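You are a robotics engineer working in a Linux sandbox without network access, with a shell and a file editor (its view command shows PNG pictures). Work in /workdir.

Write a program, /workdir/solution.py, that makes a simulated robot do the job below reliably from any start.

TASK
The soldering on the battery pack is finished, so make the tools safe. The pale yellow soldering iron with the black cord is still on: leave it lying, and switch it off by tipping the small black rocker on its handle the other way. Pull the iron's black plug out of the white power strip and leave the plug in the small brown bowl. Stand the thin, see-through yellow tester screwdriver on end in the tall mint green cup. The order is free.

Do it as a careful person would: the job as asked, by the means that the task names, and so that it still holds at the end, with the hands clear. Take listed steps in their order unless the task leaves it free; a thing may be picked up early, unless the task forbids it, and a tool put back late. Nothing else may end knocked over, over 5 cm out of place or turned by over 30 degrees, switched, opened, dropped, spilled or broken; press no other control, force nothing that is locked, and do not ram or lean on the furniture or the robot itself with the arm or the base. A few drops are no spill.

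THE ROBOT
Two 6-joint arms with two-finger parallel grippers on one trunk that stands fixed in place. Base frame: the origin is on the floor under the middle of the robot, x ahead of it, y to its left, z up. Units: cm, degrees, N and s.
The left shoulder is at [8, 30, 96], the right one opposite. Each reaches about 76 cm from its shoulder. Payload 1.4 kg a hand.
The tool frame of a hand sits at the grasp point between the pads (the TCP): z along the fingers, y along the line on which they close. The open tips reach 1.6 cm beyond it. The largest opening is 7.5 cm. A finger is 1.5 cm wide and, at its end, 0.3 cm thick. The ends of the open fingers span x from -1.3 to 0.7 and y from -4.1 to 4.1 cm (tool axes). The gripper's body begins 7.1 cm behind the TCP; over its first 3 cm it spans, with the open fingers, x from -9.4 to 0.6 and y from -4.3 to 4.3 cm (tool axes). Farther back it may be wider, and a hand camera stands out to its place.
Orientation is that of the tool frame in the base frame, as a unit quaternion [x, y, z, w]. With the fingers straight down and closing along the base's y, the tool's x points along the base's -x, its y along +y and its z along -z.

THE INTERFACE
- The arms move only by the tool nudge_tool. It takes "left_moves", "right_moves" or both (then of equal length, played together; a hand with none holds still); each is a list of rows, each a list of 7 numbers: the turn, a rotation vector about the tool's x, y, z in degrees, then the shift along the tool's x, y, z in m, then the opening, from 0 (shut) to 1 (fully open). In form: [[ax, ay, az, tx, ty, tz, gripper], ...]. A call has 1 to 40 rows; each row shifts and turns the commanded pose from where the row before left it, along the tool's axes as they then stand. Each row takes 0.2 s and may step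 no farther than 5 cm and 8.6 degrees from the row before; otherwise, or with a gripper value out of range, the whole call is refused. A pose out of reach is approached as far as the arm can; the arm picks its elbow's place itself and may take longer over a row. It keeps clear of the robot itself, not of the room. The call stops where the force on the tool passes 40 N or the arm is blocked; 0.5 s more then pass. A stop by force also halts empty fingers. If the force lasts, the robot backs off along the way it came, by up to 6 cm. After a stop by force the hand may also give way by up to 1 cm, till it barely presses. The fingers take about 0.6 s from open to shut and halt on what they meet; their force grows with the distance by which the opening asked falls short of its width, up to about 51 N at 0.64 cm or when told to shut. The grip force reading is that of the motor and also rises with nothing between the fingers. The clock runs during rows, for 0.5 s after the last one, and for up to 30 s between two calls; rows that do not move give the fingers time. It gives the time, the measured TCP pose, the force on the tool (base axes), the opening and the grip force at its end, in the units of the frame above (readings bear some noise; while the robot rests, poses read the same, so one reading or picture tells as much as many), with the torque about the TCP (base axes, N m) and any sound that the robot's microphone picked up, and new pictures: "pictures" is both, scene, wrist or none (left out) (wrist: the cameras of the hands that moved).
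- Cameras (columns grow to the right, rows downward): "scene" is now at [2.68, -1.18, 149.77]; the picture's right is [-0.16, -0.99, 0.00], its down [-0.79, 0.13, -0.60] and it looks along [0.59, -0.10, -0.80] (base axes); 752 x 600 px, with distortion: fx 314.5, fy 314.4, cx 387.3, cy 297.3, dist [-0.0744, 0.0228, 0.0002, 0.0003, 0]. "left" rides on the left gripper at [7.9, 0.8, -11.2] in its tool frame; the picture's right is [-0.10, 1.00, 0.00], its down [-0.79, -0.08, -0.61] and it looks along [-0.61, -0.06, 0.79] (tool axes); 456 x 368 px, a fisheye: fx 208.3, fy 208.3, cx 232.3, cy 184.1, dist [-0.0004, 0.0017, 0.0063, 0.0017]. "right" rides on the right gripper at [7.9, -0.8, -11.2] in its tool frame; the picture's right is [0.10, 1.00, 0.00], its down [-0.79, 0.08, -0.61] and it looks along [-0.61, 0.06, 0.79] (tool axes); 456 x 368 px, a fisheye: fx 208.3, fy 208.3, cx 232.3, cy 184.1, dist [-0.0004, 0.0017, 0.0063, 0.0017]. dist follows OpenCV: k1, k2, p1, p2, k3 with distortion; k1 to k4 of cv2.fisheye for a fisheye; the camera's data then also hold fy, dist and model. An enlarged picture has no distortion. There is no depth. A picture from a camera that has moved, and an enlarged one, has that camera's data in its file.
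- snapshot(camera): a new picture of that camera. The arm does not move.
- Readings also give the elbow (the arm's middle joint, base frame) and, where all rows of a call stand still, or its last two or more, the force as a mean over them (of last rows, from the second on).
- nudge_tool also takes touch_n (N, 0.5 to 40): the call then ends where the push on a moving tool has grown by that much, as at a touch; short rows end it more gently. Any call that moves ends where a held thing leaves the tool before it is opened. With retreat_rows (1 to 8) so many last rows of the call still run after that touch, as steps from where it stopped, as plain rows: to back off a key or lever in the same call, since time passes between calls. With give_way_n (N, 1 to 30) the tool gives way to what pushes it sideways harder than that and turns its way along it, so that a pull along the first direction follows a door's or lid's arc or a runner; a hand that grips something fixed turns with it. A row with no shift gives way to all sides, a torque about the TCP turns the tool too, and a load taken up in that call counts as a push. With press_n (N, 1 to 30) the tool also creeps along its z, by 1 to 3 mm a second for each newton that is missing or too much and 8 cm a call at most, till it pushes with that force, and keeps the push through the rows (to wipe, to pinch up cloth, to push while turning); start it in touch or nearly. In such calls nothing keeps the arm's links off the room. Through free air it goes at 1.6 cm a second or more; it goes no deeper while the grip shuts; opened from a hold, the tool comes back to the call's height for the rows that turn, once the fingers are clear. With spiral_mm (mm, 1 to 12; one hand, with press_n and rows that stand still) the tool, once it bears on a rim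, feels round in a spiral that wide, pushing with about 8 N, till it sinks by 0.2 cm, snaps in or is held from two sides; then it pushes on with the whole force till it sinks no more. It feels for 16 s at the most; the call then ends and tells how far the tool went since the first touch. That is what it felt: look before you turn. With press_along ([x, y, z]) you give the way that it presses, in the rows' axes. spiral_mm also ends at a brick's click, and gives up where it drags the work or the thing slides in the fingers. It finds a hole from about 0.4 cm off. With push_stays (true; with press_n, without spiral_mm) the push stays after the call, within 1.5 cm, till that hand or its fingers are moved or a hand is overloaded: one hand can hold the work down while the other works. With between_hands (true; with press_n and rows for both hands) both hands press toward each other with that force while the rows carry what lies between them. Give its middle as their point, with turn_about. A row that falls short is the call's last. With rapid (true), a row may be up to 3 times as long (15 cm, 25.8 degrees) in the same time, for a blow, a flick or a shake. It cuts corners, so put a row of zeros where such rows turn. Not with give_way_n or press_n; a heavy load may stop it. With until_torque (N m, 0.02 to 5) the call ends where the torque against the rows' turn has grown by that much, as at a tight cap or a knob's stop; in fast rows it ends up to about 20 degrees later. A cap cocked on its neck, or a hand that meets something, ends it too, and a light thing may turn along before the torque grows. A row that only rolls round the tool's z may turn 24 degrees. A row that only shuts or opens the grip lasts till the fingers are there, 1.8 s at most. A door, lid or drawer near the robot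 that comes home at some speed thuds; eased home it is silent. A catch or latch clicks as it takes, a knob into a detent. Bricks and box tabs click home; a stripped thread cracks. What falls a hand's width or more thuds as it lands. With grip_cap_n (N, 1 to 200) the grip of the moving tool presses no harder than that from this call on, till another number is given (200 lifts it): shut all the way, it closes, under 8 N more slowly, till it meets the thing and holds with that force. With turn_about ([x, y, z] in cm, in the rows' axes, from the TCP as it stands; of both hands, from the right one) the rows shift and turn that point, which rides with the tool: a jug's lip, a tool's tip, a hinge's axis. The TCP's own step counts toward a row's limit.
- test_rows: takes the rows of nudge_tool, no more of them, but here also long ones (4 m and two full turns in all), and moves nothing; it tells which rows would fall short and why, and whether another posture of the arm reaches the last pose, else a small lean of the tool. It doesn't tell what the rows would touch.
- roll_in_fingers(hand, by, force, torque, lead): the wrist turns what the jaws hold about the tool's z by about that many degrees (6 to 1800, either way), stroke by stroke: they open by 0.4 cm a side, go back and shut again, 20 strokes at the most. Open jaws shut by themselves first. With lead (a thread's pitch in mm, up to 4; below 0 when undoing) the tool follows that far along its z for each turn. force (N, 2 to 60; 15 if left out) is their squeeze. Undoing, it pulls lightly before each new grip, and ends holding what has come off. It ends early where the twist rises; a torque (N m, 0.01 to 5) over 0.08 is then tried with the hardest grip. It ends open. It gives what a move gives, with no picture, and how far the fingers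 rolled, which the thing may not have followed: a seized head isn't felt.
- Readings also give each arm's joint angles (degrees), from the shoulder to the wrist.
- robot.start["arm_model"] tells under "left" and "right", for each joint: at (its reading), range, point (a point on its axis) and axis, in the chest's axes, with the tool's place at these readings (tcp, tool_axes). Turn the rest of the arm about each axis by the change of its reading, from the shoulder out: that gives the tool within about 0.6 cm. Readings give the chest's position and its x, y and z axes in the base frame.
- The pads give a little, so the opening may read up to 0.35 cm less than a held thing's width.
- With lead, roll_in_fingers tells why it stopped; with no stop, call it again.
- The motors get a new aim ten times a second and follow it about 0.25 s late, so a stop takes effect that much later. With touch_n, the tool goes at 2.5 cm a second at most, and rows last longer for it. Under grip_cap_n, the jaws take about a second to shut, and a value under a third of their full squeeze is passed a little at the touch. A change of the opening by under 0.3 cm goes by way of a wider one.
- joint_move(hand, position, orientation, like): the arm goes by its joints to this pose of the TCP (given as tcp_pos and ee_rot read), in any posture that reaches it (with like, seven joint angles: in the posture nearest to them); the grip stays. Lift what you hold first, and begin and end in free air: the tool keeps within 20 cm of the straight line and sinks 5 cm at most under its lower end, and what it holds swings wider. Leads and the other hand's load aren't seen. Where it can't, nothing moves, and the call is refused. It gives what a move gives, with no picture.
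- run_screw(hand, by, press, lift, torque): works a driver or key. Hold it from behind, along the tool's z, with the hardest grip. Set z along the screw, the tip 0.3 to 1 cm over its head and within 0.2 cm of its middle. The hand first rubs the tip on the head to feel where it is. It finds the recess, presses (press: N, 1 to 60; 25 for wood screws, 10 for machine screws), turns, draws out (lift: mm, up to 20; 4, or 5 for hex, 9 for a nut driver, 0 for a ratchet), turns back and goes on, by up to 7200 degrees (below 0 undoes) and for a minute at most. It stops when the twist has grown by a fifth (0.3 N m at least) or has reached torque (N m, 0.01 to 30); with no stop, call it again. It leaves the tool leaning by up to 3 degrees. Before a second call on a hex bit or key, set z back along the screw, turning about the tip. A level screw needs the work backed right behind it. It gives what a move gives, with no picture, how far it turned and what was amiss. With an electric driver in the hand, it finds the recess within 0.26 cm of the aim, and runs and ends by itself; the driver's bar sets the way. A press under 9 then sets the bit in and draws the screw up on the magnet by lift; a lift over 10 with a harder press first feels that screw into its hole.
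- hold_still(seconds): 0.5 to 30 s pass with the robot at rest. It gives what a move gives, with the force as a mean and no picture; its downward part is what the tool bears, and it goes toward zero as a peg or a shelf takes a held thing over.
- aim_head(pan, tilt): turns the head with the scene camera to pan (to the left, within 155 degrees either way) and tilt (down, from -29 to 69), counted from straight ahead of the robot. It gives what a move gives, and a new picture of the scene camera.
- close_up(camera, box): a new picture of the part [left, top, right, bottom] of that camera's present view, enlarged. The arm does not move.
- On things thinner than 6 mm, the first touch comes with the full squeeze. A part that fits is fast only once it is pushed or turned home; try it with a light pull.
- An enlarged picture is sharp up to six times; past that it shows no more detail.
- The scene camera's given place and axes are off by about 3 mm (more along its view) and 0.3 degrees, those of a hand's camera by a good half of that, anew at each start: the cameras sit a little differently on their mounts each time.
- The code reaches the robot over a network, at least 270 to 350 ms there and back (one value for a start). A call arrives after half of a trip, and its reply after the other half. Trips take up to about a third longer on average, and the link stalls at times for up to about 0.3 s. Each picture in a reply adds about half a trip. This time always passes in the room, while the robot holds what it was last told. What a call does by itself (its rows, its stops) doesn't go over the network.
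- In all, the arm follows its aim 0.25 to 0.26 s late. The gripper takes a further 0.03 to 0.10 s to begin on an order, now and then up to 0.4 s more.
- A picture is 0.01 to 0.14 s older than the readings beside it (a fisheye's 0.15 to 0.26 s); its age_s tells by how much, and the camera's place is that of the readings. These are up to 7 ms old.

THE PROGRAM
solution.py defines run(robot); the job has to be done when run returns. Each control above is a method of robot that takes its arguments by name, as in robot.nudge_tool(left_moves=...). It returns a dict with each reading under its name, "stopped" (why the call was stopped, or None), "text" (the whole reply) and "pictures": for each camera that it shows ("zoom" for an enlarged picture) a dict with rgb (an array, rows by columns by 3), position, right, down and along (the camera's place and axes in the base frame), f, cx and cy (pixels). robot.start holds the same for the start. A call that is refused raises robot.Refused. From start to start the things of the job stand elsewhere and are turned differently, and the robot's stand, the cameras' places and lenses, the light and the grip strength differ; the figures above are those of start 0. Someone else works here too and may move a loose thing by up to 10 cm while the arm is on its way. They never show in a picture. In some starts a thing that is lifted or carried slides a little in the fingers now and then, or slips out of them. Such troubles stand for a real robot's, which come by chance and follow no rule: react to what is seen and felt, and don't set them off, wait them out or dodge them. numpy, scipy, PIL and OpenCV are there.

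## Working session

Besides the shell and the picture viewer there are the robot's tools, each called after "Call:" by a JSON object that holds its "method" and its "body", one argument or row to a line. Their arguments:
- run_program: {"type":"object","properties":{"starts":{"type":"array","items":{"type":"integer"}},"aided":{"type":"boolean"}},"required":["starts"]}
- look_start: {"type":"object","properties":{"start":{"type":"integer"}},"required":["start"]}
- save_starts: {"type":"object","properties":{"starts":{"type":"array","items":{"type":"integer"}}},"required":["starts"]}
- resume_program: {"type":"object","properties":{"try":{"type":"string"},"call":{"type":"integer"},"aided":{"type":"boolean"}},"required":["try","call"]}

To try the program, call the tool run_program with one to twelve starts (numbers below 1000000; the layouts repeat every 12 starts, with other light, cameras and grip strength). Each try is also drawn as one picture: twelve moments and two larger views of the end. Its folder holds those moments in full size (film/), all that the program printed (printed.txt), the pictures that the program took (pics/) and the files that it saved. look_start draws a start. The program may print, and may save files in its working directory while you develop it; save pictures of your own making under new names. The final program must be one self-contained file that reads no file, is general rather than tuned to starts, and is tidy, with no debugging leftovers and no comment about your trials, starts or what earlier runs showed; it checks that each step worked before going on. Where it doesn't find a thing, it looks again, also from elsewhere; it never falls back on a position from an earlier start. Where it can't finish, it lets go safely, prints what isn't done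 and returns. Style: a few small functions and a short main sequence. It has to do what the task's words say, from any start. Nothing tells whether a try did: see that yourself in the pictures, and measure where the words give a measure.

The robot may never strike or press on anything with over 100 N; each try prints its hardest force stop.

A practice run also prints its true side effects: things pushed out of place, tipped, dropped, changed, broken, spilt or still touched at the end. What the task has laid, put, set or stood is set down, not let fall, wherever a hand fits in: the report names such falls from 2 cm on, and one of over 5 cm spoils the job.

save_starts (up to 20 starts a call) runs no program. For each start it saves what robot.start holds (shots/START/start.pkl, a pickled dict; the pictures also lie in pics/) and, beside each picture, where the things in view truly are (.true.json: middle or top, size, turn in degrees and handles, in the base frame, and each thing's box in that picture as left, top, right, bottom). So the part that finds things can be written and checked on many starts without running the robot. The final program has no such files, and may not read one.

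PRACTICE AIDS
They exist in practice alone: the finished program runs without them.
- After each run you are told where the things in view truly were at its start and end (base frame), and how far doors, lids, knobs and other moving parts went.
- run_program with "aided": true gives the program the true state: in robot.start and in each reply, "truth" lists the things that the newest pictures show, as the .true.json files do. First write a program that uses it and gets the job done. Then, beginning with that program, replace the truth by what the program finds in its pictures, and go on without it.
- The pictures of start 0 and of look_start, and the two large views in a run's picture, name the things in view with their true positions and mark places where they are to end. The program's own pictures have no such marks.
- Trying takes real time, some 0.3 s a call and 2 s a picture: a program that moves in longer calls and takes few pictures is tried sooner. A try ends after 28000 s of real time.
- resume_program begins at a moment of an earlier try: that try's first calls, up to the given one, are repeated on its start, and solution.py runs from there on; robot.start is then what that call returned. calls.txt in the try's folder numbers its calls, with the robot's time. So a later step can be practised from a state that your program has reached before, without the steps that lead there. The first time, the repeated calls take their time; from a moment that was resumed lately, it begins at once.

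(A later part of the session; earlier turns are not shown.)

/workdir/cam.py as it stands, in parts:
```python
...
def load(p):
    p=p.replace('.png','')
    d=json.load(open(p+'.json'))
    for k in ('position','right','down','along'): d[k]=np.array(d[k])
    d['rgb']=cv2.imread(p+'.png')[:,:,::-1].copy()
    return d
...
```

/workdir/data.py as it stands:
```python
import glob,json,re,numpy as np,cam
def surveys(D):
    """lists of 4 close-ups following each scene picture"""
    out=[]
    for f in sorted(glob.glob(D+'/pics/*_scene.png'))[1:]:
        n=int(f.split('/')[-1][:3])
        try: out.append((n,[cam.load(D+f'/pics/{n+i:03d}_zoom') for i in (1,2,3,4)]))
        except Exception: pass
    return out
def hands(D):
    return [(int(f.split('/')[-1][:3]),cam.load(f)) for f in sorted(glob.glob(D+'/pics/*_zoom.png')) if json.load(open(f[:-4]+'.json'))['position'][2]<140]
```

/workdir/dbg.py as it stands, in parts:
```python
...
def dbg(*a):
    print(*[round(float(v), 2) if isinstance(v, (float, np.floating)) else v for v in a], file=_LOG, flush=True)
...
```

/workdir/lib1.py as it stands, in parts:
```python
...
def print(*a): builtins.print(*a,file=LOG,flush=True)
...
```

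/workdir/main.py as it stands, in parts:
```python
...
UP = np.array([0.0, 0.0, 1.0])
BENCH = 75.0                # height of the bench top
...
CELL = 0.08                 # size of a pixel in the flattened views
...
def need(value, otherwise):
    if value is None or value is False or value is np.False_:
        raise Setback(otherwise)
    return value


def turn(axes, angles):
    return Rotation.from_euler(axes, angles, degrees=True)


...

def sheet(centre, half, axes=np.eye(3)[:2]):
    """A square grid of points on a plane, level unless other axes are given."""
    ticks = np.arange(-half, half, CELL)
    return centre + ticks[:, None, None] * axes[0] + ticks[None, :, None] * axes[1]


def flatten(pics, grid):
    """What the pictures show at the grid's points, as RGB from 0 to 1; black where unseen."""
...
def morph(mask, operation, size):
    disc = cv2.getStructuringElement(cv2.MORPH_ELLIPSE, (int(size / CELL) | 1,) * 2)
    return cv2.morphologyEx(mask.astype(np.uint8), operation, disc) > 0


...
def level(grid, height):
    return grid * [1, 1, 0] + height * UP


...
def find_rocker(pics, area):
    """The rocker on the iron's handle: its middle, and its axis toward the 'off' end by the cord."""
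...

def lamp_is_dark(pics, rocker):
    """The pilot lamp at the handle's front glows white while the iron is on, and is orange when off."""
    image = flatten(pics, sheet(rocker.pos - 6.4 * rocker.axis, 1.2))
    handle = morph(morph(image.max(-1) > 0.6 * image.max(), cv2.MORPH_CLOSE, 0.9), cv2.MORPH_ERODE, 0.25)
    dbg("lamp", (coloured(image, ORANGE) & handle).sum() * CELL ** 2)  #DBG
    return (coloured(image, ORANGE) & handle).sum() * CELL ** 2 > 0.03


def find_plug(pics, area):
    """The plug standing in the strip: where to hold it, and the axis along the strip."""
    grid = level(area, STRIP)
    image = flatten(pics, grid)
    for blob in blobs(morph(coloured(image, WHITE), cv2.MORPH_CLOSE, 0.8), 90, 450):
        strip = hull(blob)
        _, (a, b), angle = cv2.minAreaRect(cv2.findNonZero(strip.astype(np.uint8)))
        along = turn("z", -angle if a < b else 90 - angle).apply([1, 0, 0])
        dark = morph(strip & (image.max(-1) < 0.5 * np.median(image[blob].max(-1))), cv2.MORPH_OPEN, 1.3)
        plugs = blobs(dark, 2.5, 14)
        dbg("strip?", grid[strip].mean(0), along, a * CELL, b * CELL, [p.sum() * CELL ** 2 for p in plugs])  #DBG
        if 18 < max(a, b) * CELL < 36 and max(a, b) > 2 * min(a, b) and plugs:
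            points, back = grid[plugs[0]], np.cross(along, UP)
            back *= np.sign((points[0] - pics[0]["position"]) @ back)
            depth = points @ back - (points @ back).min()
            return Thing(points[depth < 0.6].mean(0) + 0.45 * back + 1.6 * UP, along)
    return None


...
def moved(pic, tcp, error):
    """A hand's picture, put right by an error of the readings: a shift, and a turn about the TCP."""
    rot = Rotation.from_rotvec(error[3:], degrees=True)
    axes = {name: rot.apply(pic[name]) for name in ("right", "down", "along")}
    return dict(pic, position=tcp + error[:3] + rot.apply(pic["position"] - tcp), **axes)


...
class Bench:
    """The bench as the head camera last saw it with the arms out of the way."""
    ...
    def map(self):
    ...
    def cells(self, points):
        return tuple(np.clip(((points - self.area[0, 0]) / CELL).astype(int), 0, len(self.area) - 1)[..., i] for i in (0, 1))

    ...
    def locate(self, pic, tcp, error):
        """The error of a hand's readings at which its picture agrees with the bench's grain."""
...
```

View /workdir/pics/a.png

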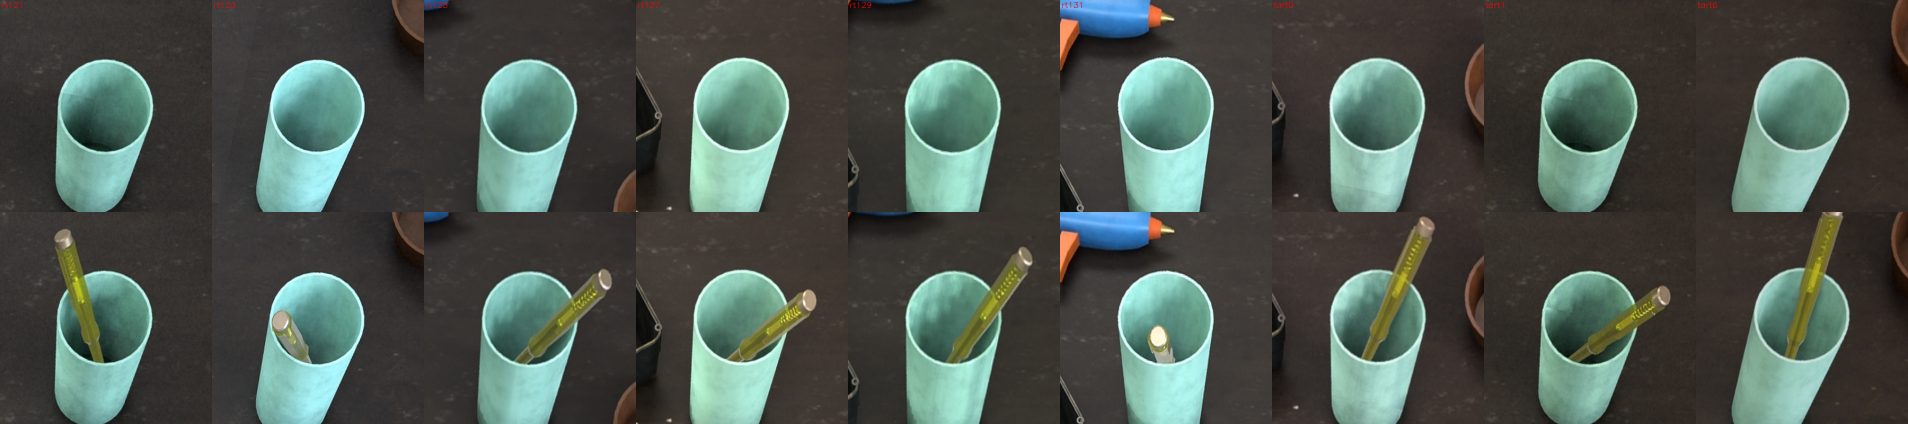

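```bash
cd /workdir; for s in 120 121 122 123 124 125 126 127 128 129 130 131; do echo "== $s"; awk '/==== STEP/{st=$3 $4} /^look/{print st, $0}' runs/011_start$s/log.txt | grep -E "^(switch_off0|unplug0)" | sed 's/  */ /g; s/look right//' | awk 'NR>1' | cut -c1-100; done
```

```text
== 120
switch_off0  True [ 0.29 0.03 -0.06 -2.27 -1.19 0.79] tcp [34.85 -6.78 81.68]
unplug0  True [-0.01 0.48 -0.64 -1.09 1.27 -0.85] tcp [ 69.28 -40.52 88.42]
unplug0  True [ 0.01 0.54 -0.53 -1.04 1.22 -0.73] tcp [ 69.4 -40.75 85.36]
== 121
switch_off0  True [-0.37 -0.38 -0.53 0.37 1.85 -2.46] tcp [30.55 -6.34 82.21]
unplug0  True [ 0.46 0.44 -0.15 3.41 0.5 -0.62] tcp [ 64.95 -39.71 88.97]
unplug0  True [ 0.47 0.56 -0.23 3.42 0.41 -0.64] tcp [ 64.35 -40.33 84.74]
unplug0  True [-0.04 0.53 -0.49 2.4 1.1 -2.27] tcp [ 57.14 -29.86 86.9 ]
== 122
switch_off0  True [ 0.95 -0.17 0.01 -3.14 -0.4 4.54] tcp [34.5 -6.77 81.78]
unplug0  True [ 0.18 0.22 -0.57 -3.16 2.16 2.57] tcp [ 68.93 -40.48 88.58]
unplug0  True [ 0.24 0.43 -0.64 -3.26 1.96 2.36] tcp [ 69.63 -40.66 85.63]
unplug0  True [ 0.63 0.19 0.23 -1.62 1.82 4.43] tcp [ 55.19 -33.6 86.85]
== 123
switch_off0  True [-0.7 1.4 -0.32 3.59 -0.63 -0.57] tcp [35.67 -7.8 81.86]
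unplug0  False [-0.7 1.4 -0.32 3.59 -0.63 -0.57] tcp [ 69.95 -41.48 89.24]
unplug0  False [-0.7 1.4 -0.32 3.59 -0.63 -0.57] tcp [ 70.07 -41.36 85.3 ]
== 124
switch_off0  True [ 0.44 -1.39 -0.1 -2.94 1.51 2.14] tcp [34.64 -1.74 81.89]
unplug0  True [-0.93 -0.61 -0.64 -1.23 3.09 1.56] tcp [ 68.34 -34.83 88.49]
unplug0  True [-0.91 -0.38 -0.81 -1.38 3.06 1.49] tcp [ 70.22 -35.14 85.74]
unplug0  True [-0.48 -0.95 -0.55 -1.77 2.84 1.77] tcp [ 68.11 -22.24 87.26]
== 125
switch_off0  True [-0.02 -0.75 -0.35 0.85 1.08 -1.73] tcp [35.57 -6.71 82.11]
unplug0  True [ 0.46 -0.41 0.02 2.07 0.18 0.01] tcp [ 69.87 -40.65 88.8 ]
unplug0  True [ 0.49 -0.46 -0. 2.18 0.07 -0. ] tcp [ 69.68 -40.67 85.03]
unplug0  True [ 0.74 -0.78 0.14 1.95 -0.05 -1.53] tcp [ 57.05 -23.5 86.41]
== 126
switch_off0  True [-0.59 -0.42 0.08 0.01 1.49 3.77] tcp [ 40.36 -11.44 81.94]
unplug0  False [-0.59 -0.42 0.08 0.01 1.49 3.77] tcp [ 75.17 -44.83 88.41]
unplug0  False [-0.59 -0.42 0.08 0.01 1.49 3.77] tcp [ 75.25 -44.94 85.09]
unplug0  True [-0.01 -0.08 -0.62 -2.26 2.78 2.98] tcp [ 74.88 -36.81 87.34]
== 127
switch_off0  True [-0.01 -0.45 -0.26 0.68 1.38 0.78] tcp [ 39.91 -11.56 81.8 ]
unplug0  True [ 0.24 -0.43 -0.67 0.27 2.16 2.71] tcp [ 74.11 -45.13 88.69]
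unplug0  True [ 0.18 -0.4 -0.8 0.49 1.83 2.03] tcp [ 74.02 -45.19 84.93]
unplug0  True [ 0.01 -0.17 -0.45 1.12 1.2 1.46] tcp [ 62.54 -31.9 87.14]
== 128
switch_off0  True [-0.57 0.3 -0.28 -0.02 0.04 -1.72] tcp [29.9 -6.79 82. ]
unplug0  True [-0.39 0.17 -0.23 1.72 -0.11 -1.24] tcp [ 64.43 -40.56 88.9 ]
unplug0  True [-0.4 0.23 -0.18 1.67 -0.12 -1.3 ] tcp [ 64.48 -40.5 85.62]
unplug0  True [-0.47 -0.06 -0.25 0.38 -0.14 -1.96] tcp [ 59.31 -27.12 86.77]
== 129
switch_off0  True [ 0.46 -1.25 -0.17 -3.58 1.58 -1.12] tcp [39.34 -6.15 81.42]
unplug0  True [-0.25 -0.15 -1.17 0.69 3.26 -1.47] tcp [ 74.09 -39.72 88.93]
unplug0  False [-0.25 -0.15 -1.17 0.69 3.26 -1.47] tcp [ 74.84 -40.81 86.26]
unplug0  True [-0.3 -0.43 -0.12 -1. 3.46 -1.29] tcp [ 58.82 -33.17 87.29]
== 130
switch_off0  True [-0.35 1.01 0.34 0.49 -3.55 2.01] tcp [35.02 -7.71 81.39]
unplug0  True [-1.23 0.48 0.33 -1.77 -2.25 0.5 ] tcp [ 69.04 -41.35 88.12]
unplug0  True [-1.23 0.52 0.39 -1.69 -2.58 0.62] tcp [ 70.32 -40.67 84.98]
unplug0  True [-0.77 0.27 0.57 -1.79 -2.73 0.92] tcp [ 65.73 -32.4 85.79]
== 131
switch_off0  True [-0.07 -1.39 -0.37 -0.49 1.8 -4.82] tcp [35.39 -0.83 81.96]
unplug0  True [ 0.14 -0.39 -0.6 4.24 1.72 -2.74] tcp [ 69.42 -34.68 89. ]
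unplug0  True [ 0.14 -0.38 -0.6 4.27 1.41 -2.75] tcp [ 69.83 -35.34 85.85]
unplug0  True [-0.32 -0.92 -0.34 0.85 1.33 -4.76] tcp [ 55.73 -18.23 87.01]
```

```bash
cd /workdir; for s in 120 121 122 123 124 125 126 127 128 129 130 131; do echo -n "$s: "; awk '/==== STEP/{st=$3 $4} /grain/{print st, $0}' runs/011_start$s/log.txt | grep -E "^(unplug0)" | awk '{printf "%s/%s  ", $3,$4}'; echo; done
cat > t.py <<'E'
import data,cv2,numpy as np,re,glob
from main import *
import main
main.dbg=main.dbgimg=lambda *a:None
ims=[]
for s in (123,126,129,127):
    D=f'runs/011_start{s}'
    S=data.surveys(D); H=[p for n,p in data.hands(D) if p['position'][1]<-30 and p['position'][0]>50]
    pic=H[0]
    b=Bench(None); b.area=sheet(turn("z",-12).apply([54,0,BENCH]),46); b.pics=S[1][1]; b.map()
    ahead = pic["along"] * (pic["position"][2] - BENCH) / max(-pic["along"][2], 0.8)
    grid = sheet(level(pic["position"] + ahead, BENCH), 22)
    us=morph(b.bare[b.cells(grid)], cv2.MORPH_ERODE, 2)
    ref=flatten(b.pics,grid); ref[~us]*=[1,.5,.5]
    im=np.vstack([flatten([pic],grid)[::-1,::-1],ref[::-1,::-1]])
    ims.append(cv2.resize(np.clip(im*400,0,255).astype(np.uint8)[...,::-1],None,fx=.8,fy=.8))
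cv2.imwrite('pics/a.png',np.hstack(ims))
E
python3 t.py
```

```text
120: 5/322  5/166  
121: 5/655  5/326  5/461  
122: 5/260  5/158  5/454  
123: 40/11  40/16  
124: 5/289  5/188  5/252  
125: 5/457  5/271  5/545  
126: 40/18  40/13  5/203  
127: 5/43  5/65  5/488  
128: 5/643  5/448  5/423  
129: 5/313  5/152  5/584  
130: 5/252  5/101  5/438  
131: 5/509  5/342  5/559  
```

View /workdir/pics/a.png

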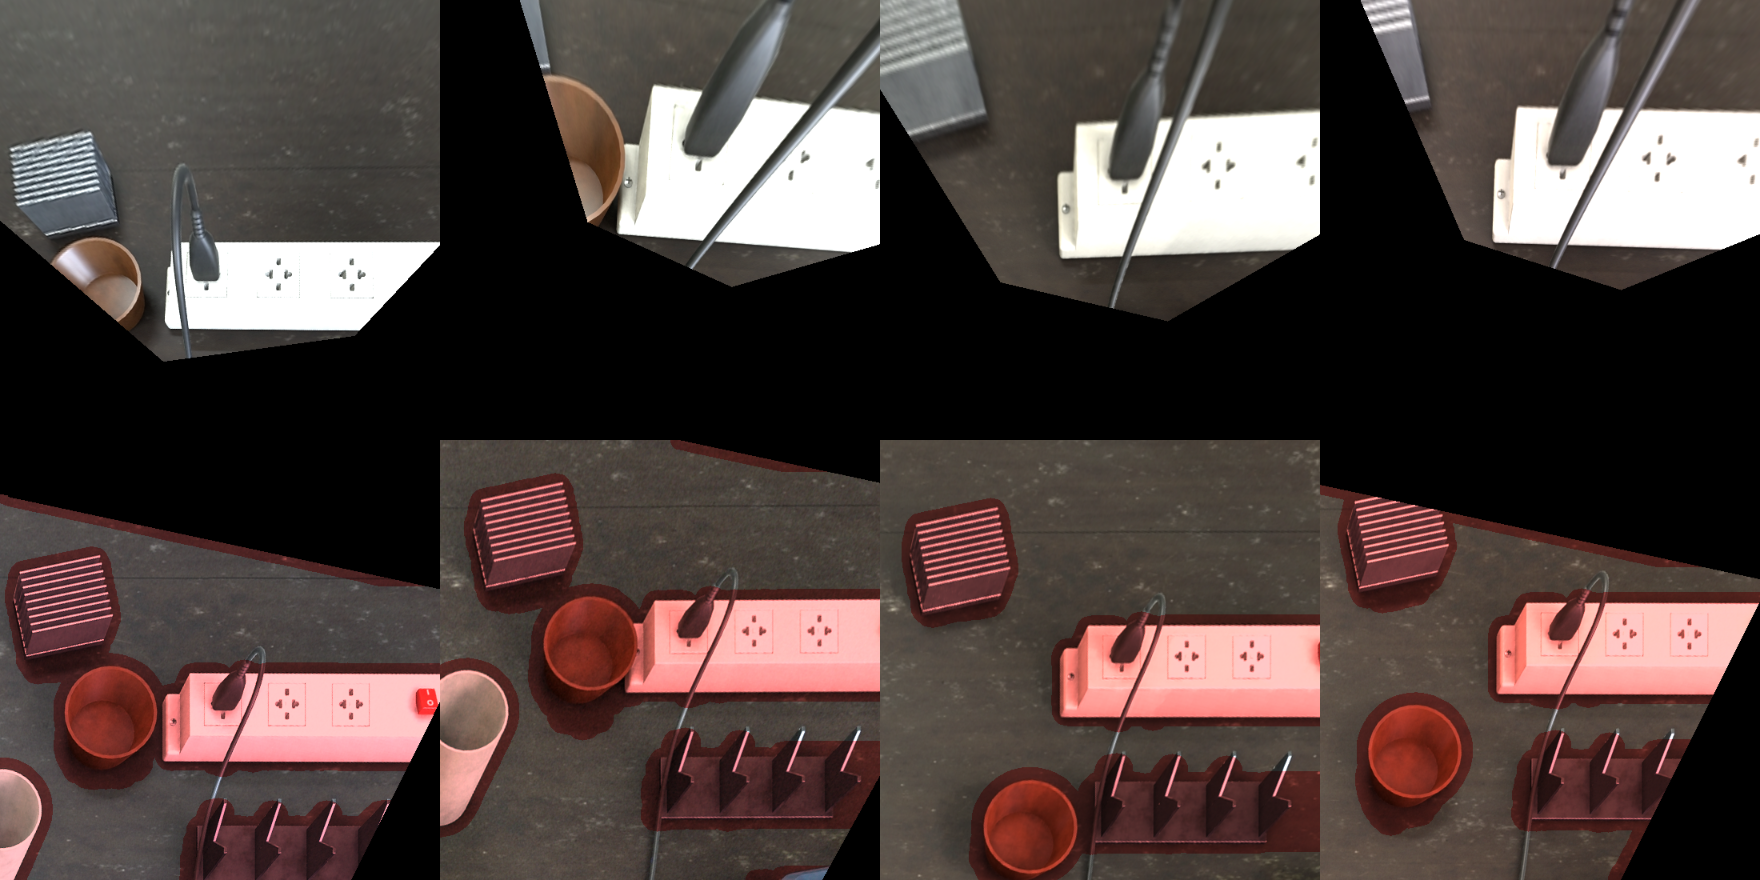

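```bash
cd /workdir; cat > t.py <<'E'
import data,cv2,numpy as np,re,glob,json,time
from main import *
import main
main.dbg=main.dbgimg=lambda *a:None
for s in (120,123,126,129,127):
    D=f'runs/011_start{s}'
    S=data.surveys(D)
    j=json.load(open(D+'/pics/%03d_scene.json'%S[1][0])); print({k:j[k] for k in j if k in('f','fx','cx','cy','position')}, S[1][1][0]['rgb'].shape, S[1][1][0]['f'], [ (round(p['cx']),round(p['cy'])) for p in S[1][1]])
    H=[p for n,p in data.hands(D) if p['position'][1]<-30 and p['position'][0]>50 and p['f']<500]
    looks=re.findall(r'look right \w+ \[(.*?)\] tcp \[(.*?)\]',open(D+'/log.txt').read())
    b=Bench(None); b.area=sheet(turn("z",-12).apply([54,0,BENCH]),46); b.pics=S[1][1]; b.map()
    if s==123: cv2.imwrite('pics/a.png',np.clip(flatten(b.pics,sheet(np.array([60,-10,75.]),70)[::2,::2])[::-1,::-1,::-1]*400,0,255))
    for k in (0,1):
        t=np.array(looks[2+k][1].split(),float)
        for p in (0,3,-3):
            t0=time.time(); e=b.locate(H[k],t,np.array([0,0,0,0,p,0.])); print(s,k,p,None if e is None else e.round(2),round(time.time()-t0,1))
E
python3 t.py
```

```text
{'position': [2.74, -1.56, 149.94], 'f': 346.0, 'cx': 387.3, 'cy': 297.3} (599, 752, 3) 1404.9 [(760, 418), (758, -79), (27, 418), (29, -79)]
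120 0 0 [-0.01  0.49 -0.65 -1.1   1.24 -0.89] 0.9
120 0 3 [-0.    0.49 -0.64 -1.11  1.26 -0.87] 0.9
120 0 -3 [ 0.    0.48 -0.64 -1.09  1.28 -0.85] 0.9
120 1 0 [-0.01  0.53 -0.55 -0.99  1.15 -0.72] 0.7
120 1 3 [ 0.    0.53 -0.54 -1.    1.19 -0.69] 0.7
120 1 -3 [-0.01  0.53 -0.56 -0.98  1.11 -0.72] 0.8
{'position': [2.75, -1.56, 149.95], 'f': 419.1, 'cx': 387.3, 'cy': 297.3} (599, 752, 3) 1714.3 [(764, 393), (762, -104), (31, 393), (33, -104)]
123 0 0 [-0.48  0.09  0.84  1.47 -3.4   1.51] 0.5
123 0 3 None 0.2
123 0 -3 [-0.47  0.06  0.81  1.49 -3.45  1.58] 0.5
123 1 0 [-0.52  0.16  0.95  1.3  -3.29  1.36] 0.5
123 1 3 None 0.2
123 1 -3 [-0.54  0.14  0.98  1.37 -3.27  1.4 ] 0.5
{'position': [2.75, -1.57, 149.96], 'f': 361.3, 'cx': 387.3, 'cy': 297.3} (599, 752, 3) 1469.7 [(760, 409), (758, -87), (27, 410), (29, -87)]
126 0 0 None 0.2
126 0 3 [-0.08 -0.27 -0.84 -2.09  3.61  2.56] 0.5
126 0 -3 None 0.2
126 1 0 None 0.2
126 1 3 None 0.2
126 1 -3 None 0.2
{'position': [2.74, -1.57, 149.95], 'f': 313.0, 'cx': 387.3, 'cy': 297.3} (599, 752, 3) 1264.2 [(760, 426), (758, -71), (27, 426), (29, -71)]
129 0 0 [-0.26 -0.18 -1.17  0.76  3.24 -1.42] 0.7
129 0 3 [-0.25 -0.17 -1.17  0.73  3.27 -1.43] 0.7
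129 0 -3 [-0.44 -0.11 -0.73  0.23  4.25 -1.84] 0.8
129 1 0 None 0.7
129 1 3 None 0.7
129 1 -3 None 0.2
{'position': [2.73, -1.58, 149.93], 'f': 417.8, 'cx': 387.3, 'cy': 297.3} (599, 752, 3) 1708.7 [(764, 397), (762, -100), (31, 397), (33, -100)]
127 0 0 [ 0.11 -0.7  -0.83  1.44  1.96  2.78] 0.4
127 0 3 [ 0.06 -0.57 -0.66  0.75  2.22  2.81] 0.4
127 0 -3 None 0.2
127 1 0 [ 0.08 -0.37 -0.82  0.31  1.68  1.96] 0.4
127 1 3 [ 0.08 -0.38 -0.8   0.4   1.8   1.97] 0.4
127 1 -3 None 0.2[ WARN:0@14.405] global loadsave.cpp:1063 imwrite_ Unsupported depth image for selected encoder is fallbacked to CV_8U.
```

View /workdir/pics/a.png

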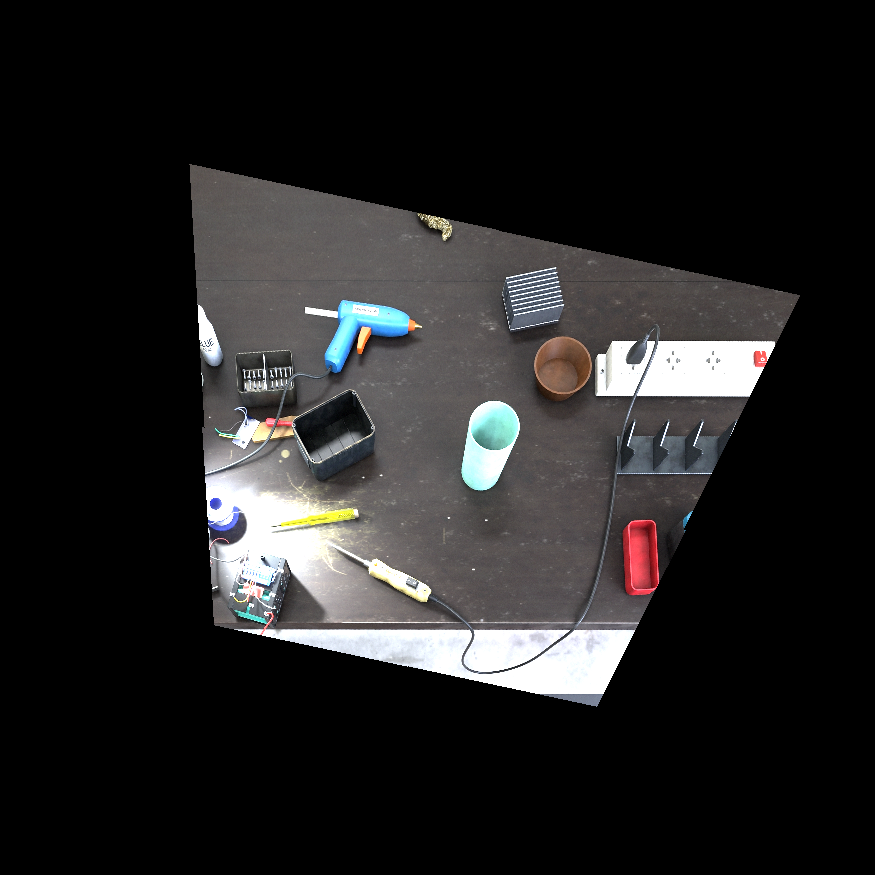

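```bash
cd /workdir; cp main.py main_v2.py; python3 - <<'E'
import re
s=open('main.py').read()
s=s.replace('''def sheet(centre, half, axes=np.eye(3)[:2]):
    """A square grid of points on a plane, level unless other axes are given."""
    ticks = np.arange(-half, half, CELL)''','''def sheet(centre, half, axes=np.eye(3)[:2], cell=CELL):
    """A square grid of points on a plane, level unless other axes are given."""
    ticks = np.arange(-half, half, cell)''')
a=s.index('def lamp_is_dark'); b=s.index('def find_plug')
s=s[:a]+'''def read_rocker(pics, rocker):
    """Where the rocker's O mark is and whether that end is down, from the tilt that puts I and O in line."""
    y, x = np.mgrid[-14:15, -31:32] * 0.025
    marks = (abs(np.hypot(x - 0.47, y) - 0.17) < 0.06) | (abs(x + 0.47) < 0.25) & (abs(y) < 0.06)
    marks, fits = cv2.GaussianBlur(marks.astype(np.float32), (0, 0), 2), []
    for rise in (0.21, -0.21):
        grid = sheet(rocker.pos + 0.2 * UP, 1.6, [np.cross(rocker.axis, UP), rocker.axis + rise * UP], 0.025)
        _, score, _, (j, i) = cv2.minMaxLoc(cv2.matchTemplate(flatten(pics, grid).mean(-1), marks, cv2.TM_CCOEFF_NORMED))
        fits.append((score, rise < 0, *grid[i + 14, j + 50]))
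    dbg("marks", np.round(fits, 2).tolist())  #DBG
    need(max(fits)[0] > 0.5, "the rocker's marks are not to be seen")
    return np.array(max(fits)[2:]), max(fits)[1]


'''+s[b:]
open('main.py','w').write(s)
E
cat > t.py <<'E'
import data,cv2,numpy as np,re
from main import *
import main
out=[]
main.dbg=lambda *a:out.append(a)
for s in range(120,132):
    D=f'runs/011_start{s}'
    log=open(D+'/log.txt').read()
    looks=re.findall(r'look right \w+ \[(.*?)\] tcp \[(.*?)\]',log)
    H=data.hands(D); S=data.surveys(D)
    area=sheet(turn("z",-12).apply([54,0,BENCH]),46)
    true=np.array(re.search(r'TRUE iron \((.*?)\)',log).group(1).split(',')[:2],float)+[-2.3,-4.7]
    views=[S[0][1]]+[[moved(H[k][1],*[np.array(x.split(),float) for x in looks[k]][::-1])] for k in (0,1)]+[S[1][1]]
    line=str(s)
    for v in views:
        r=find_rocker(v,area); p,off=read_rocker(v,r); f=out[-1][1]
        d=p[:2]-true
        line+=f' | {int(off)} {f[0][0]:.2f} {f[1][0]:.2f} al {d@r.axis[:2]:.2f} ac {d@np.cross(r.axis,UP)[:2]:5.2f}'
    print(line)
E
python3 t.py
```

```text
120 | 0 0.91 0.56 al 0.34 ac -0.02 | 0 0.91 0.79 al 0.35 ac -0.01 | 0 0.93 0.69 al 0.37 ac  0.01 | 0 0.93 0.55 al 0.18 ac -0.05
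121 | 0 0.90 0.61 al 0.08 ac  0.11 | 0 0.96 0.62 al 0.11 ac  0.14 | 0 0.97 0.55 al 0.12 ac  0.17 | 1 0.55 0.91 al 0.34 ac  0.14
122 | 0 0.86 0.55 al 0.29 ac -0.18 | 0 0.90 0.68 al 0.28 ac -0.15 | 0 0.92 0.57 al 0.30 ac -0.11 | 1 0.53 0.86 al 0.54 ac -0.14
123 | 0 0.87 0.52 al -0.11 ac  0.15 | 0 0.95 0.68 al -0.13 ac  0.15 | 0 0.94 0.64 al -0.12 ac  0.18 | 0 0.87 0.53 al -0.12 ac  0.14
124 | 0 0.91 0.58 al 0.85 ac -0.01 | 0 0.93 0.67 al 0.85 ac  0.03 | 0 0.95 0.56 al 0.90 ac  0.06 | 0 0.90 0.58 al 0.84 ac -0.04
125 | 0 0.93 0.60 al 0.41 ac -0.50 | 0 0.88 0.65 al 0.40 ac -0.52 | 0 0.91 0.56 al 0.42 ac -0.49 | 1 0.55 0.95 al 0.64 ac -0.48
126 | 0 0.92 0.54 al 0.50 ac  0.30 | 0 0.95 0.65 al 0.51 ac  0.25 | 0 0.97 0.55 al 0.48 ac  0.26 | 1 0.53 0.96 al 0.76 ac  0.33
127 | 0 0.92 0.52 al 0.41 ac  0.22 | 0 0.94 0.69 al 0.39 ac  0.17 | 0 0.96 0.54 al 0.37 ac  0.19 | 1 0.53 0.94 al 0.65 ac  0.25
128 | 0 0.94 0.64 al 0.28 ac  0.53 | 0 0.96 0.71 al 0.27 ac  0.56 | 0 0.97 0.63 al 0.27 ac  0.58 | 0 0.94 0.64 al 0.29 ac  0.50
129 | 0 0.95 0.54 al 0.69 ac -0.10 | 0 0.92 0.73 al 0.69 ac -0.15 | 0 0.94 0.54 al 0.66 ac -0.12 | 1 0.55 0.97 al 0.95 ac -0.06
130 | 0 0.92 0.57 al 0.34 ac  0.39 | 0 0.92 0.76 al 0.32 ac  0.40 | 0 0.95 0.58 al 0.30 ac  0.46 | 1 0.54 0.94 al 0.57 ac  0.43
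131 | 0 0.88 0.57 al 0.43 ac -0.10 | 0 0.96 0.65 al 0.43 ac -0.06 | 0 0.97 0.53 al 0.44 ac -0.02 | 1 0.54 0.90 al 0.68 ac -0.08
```

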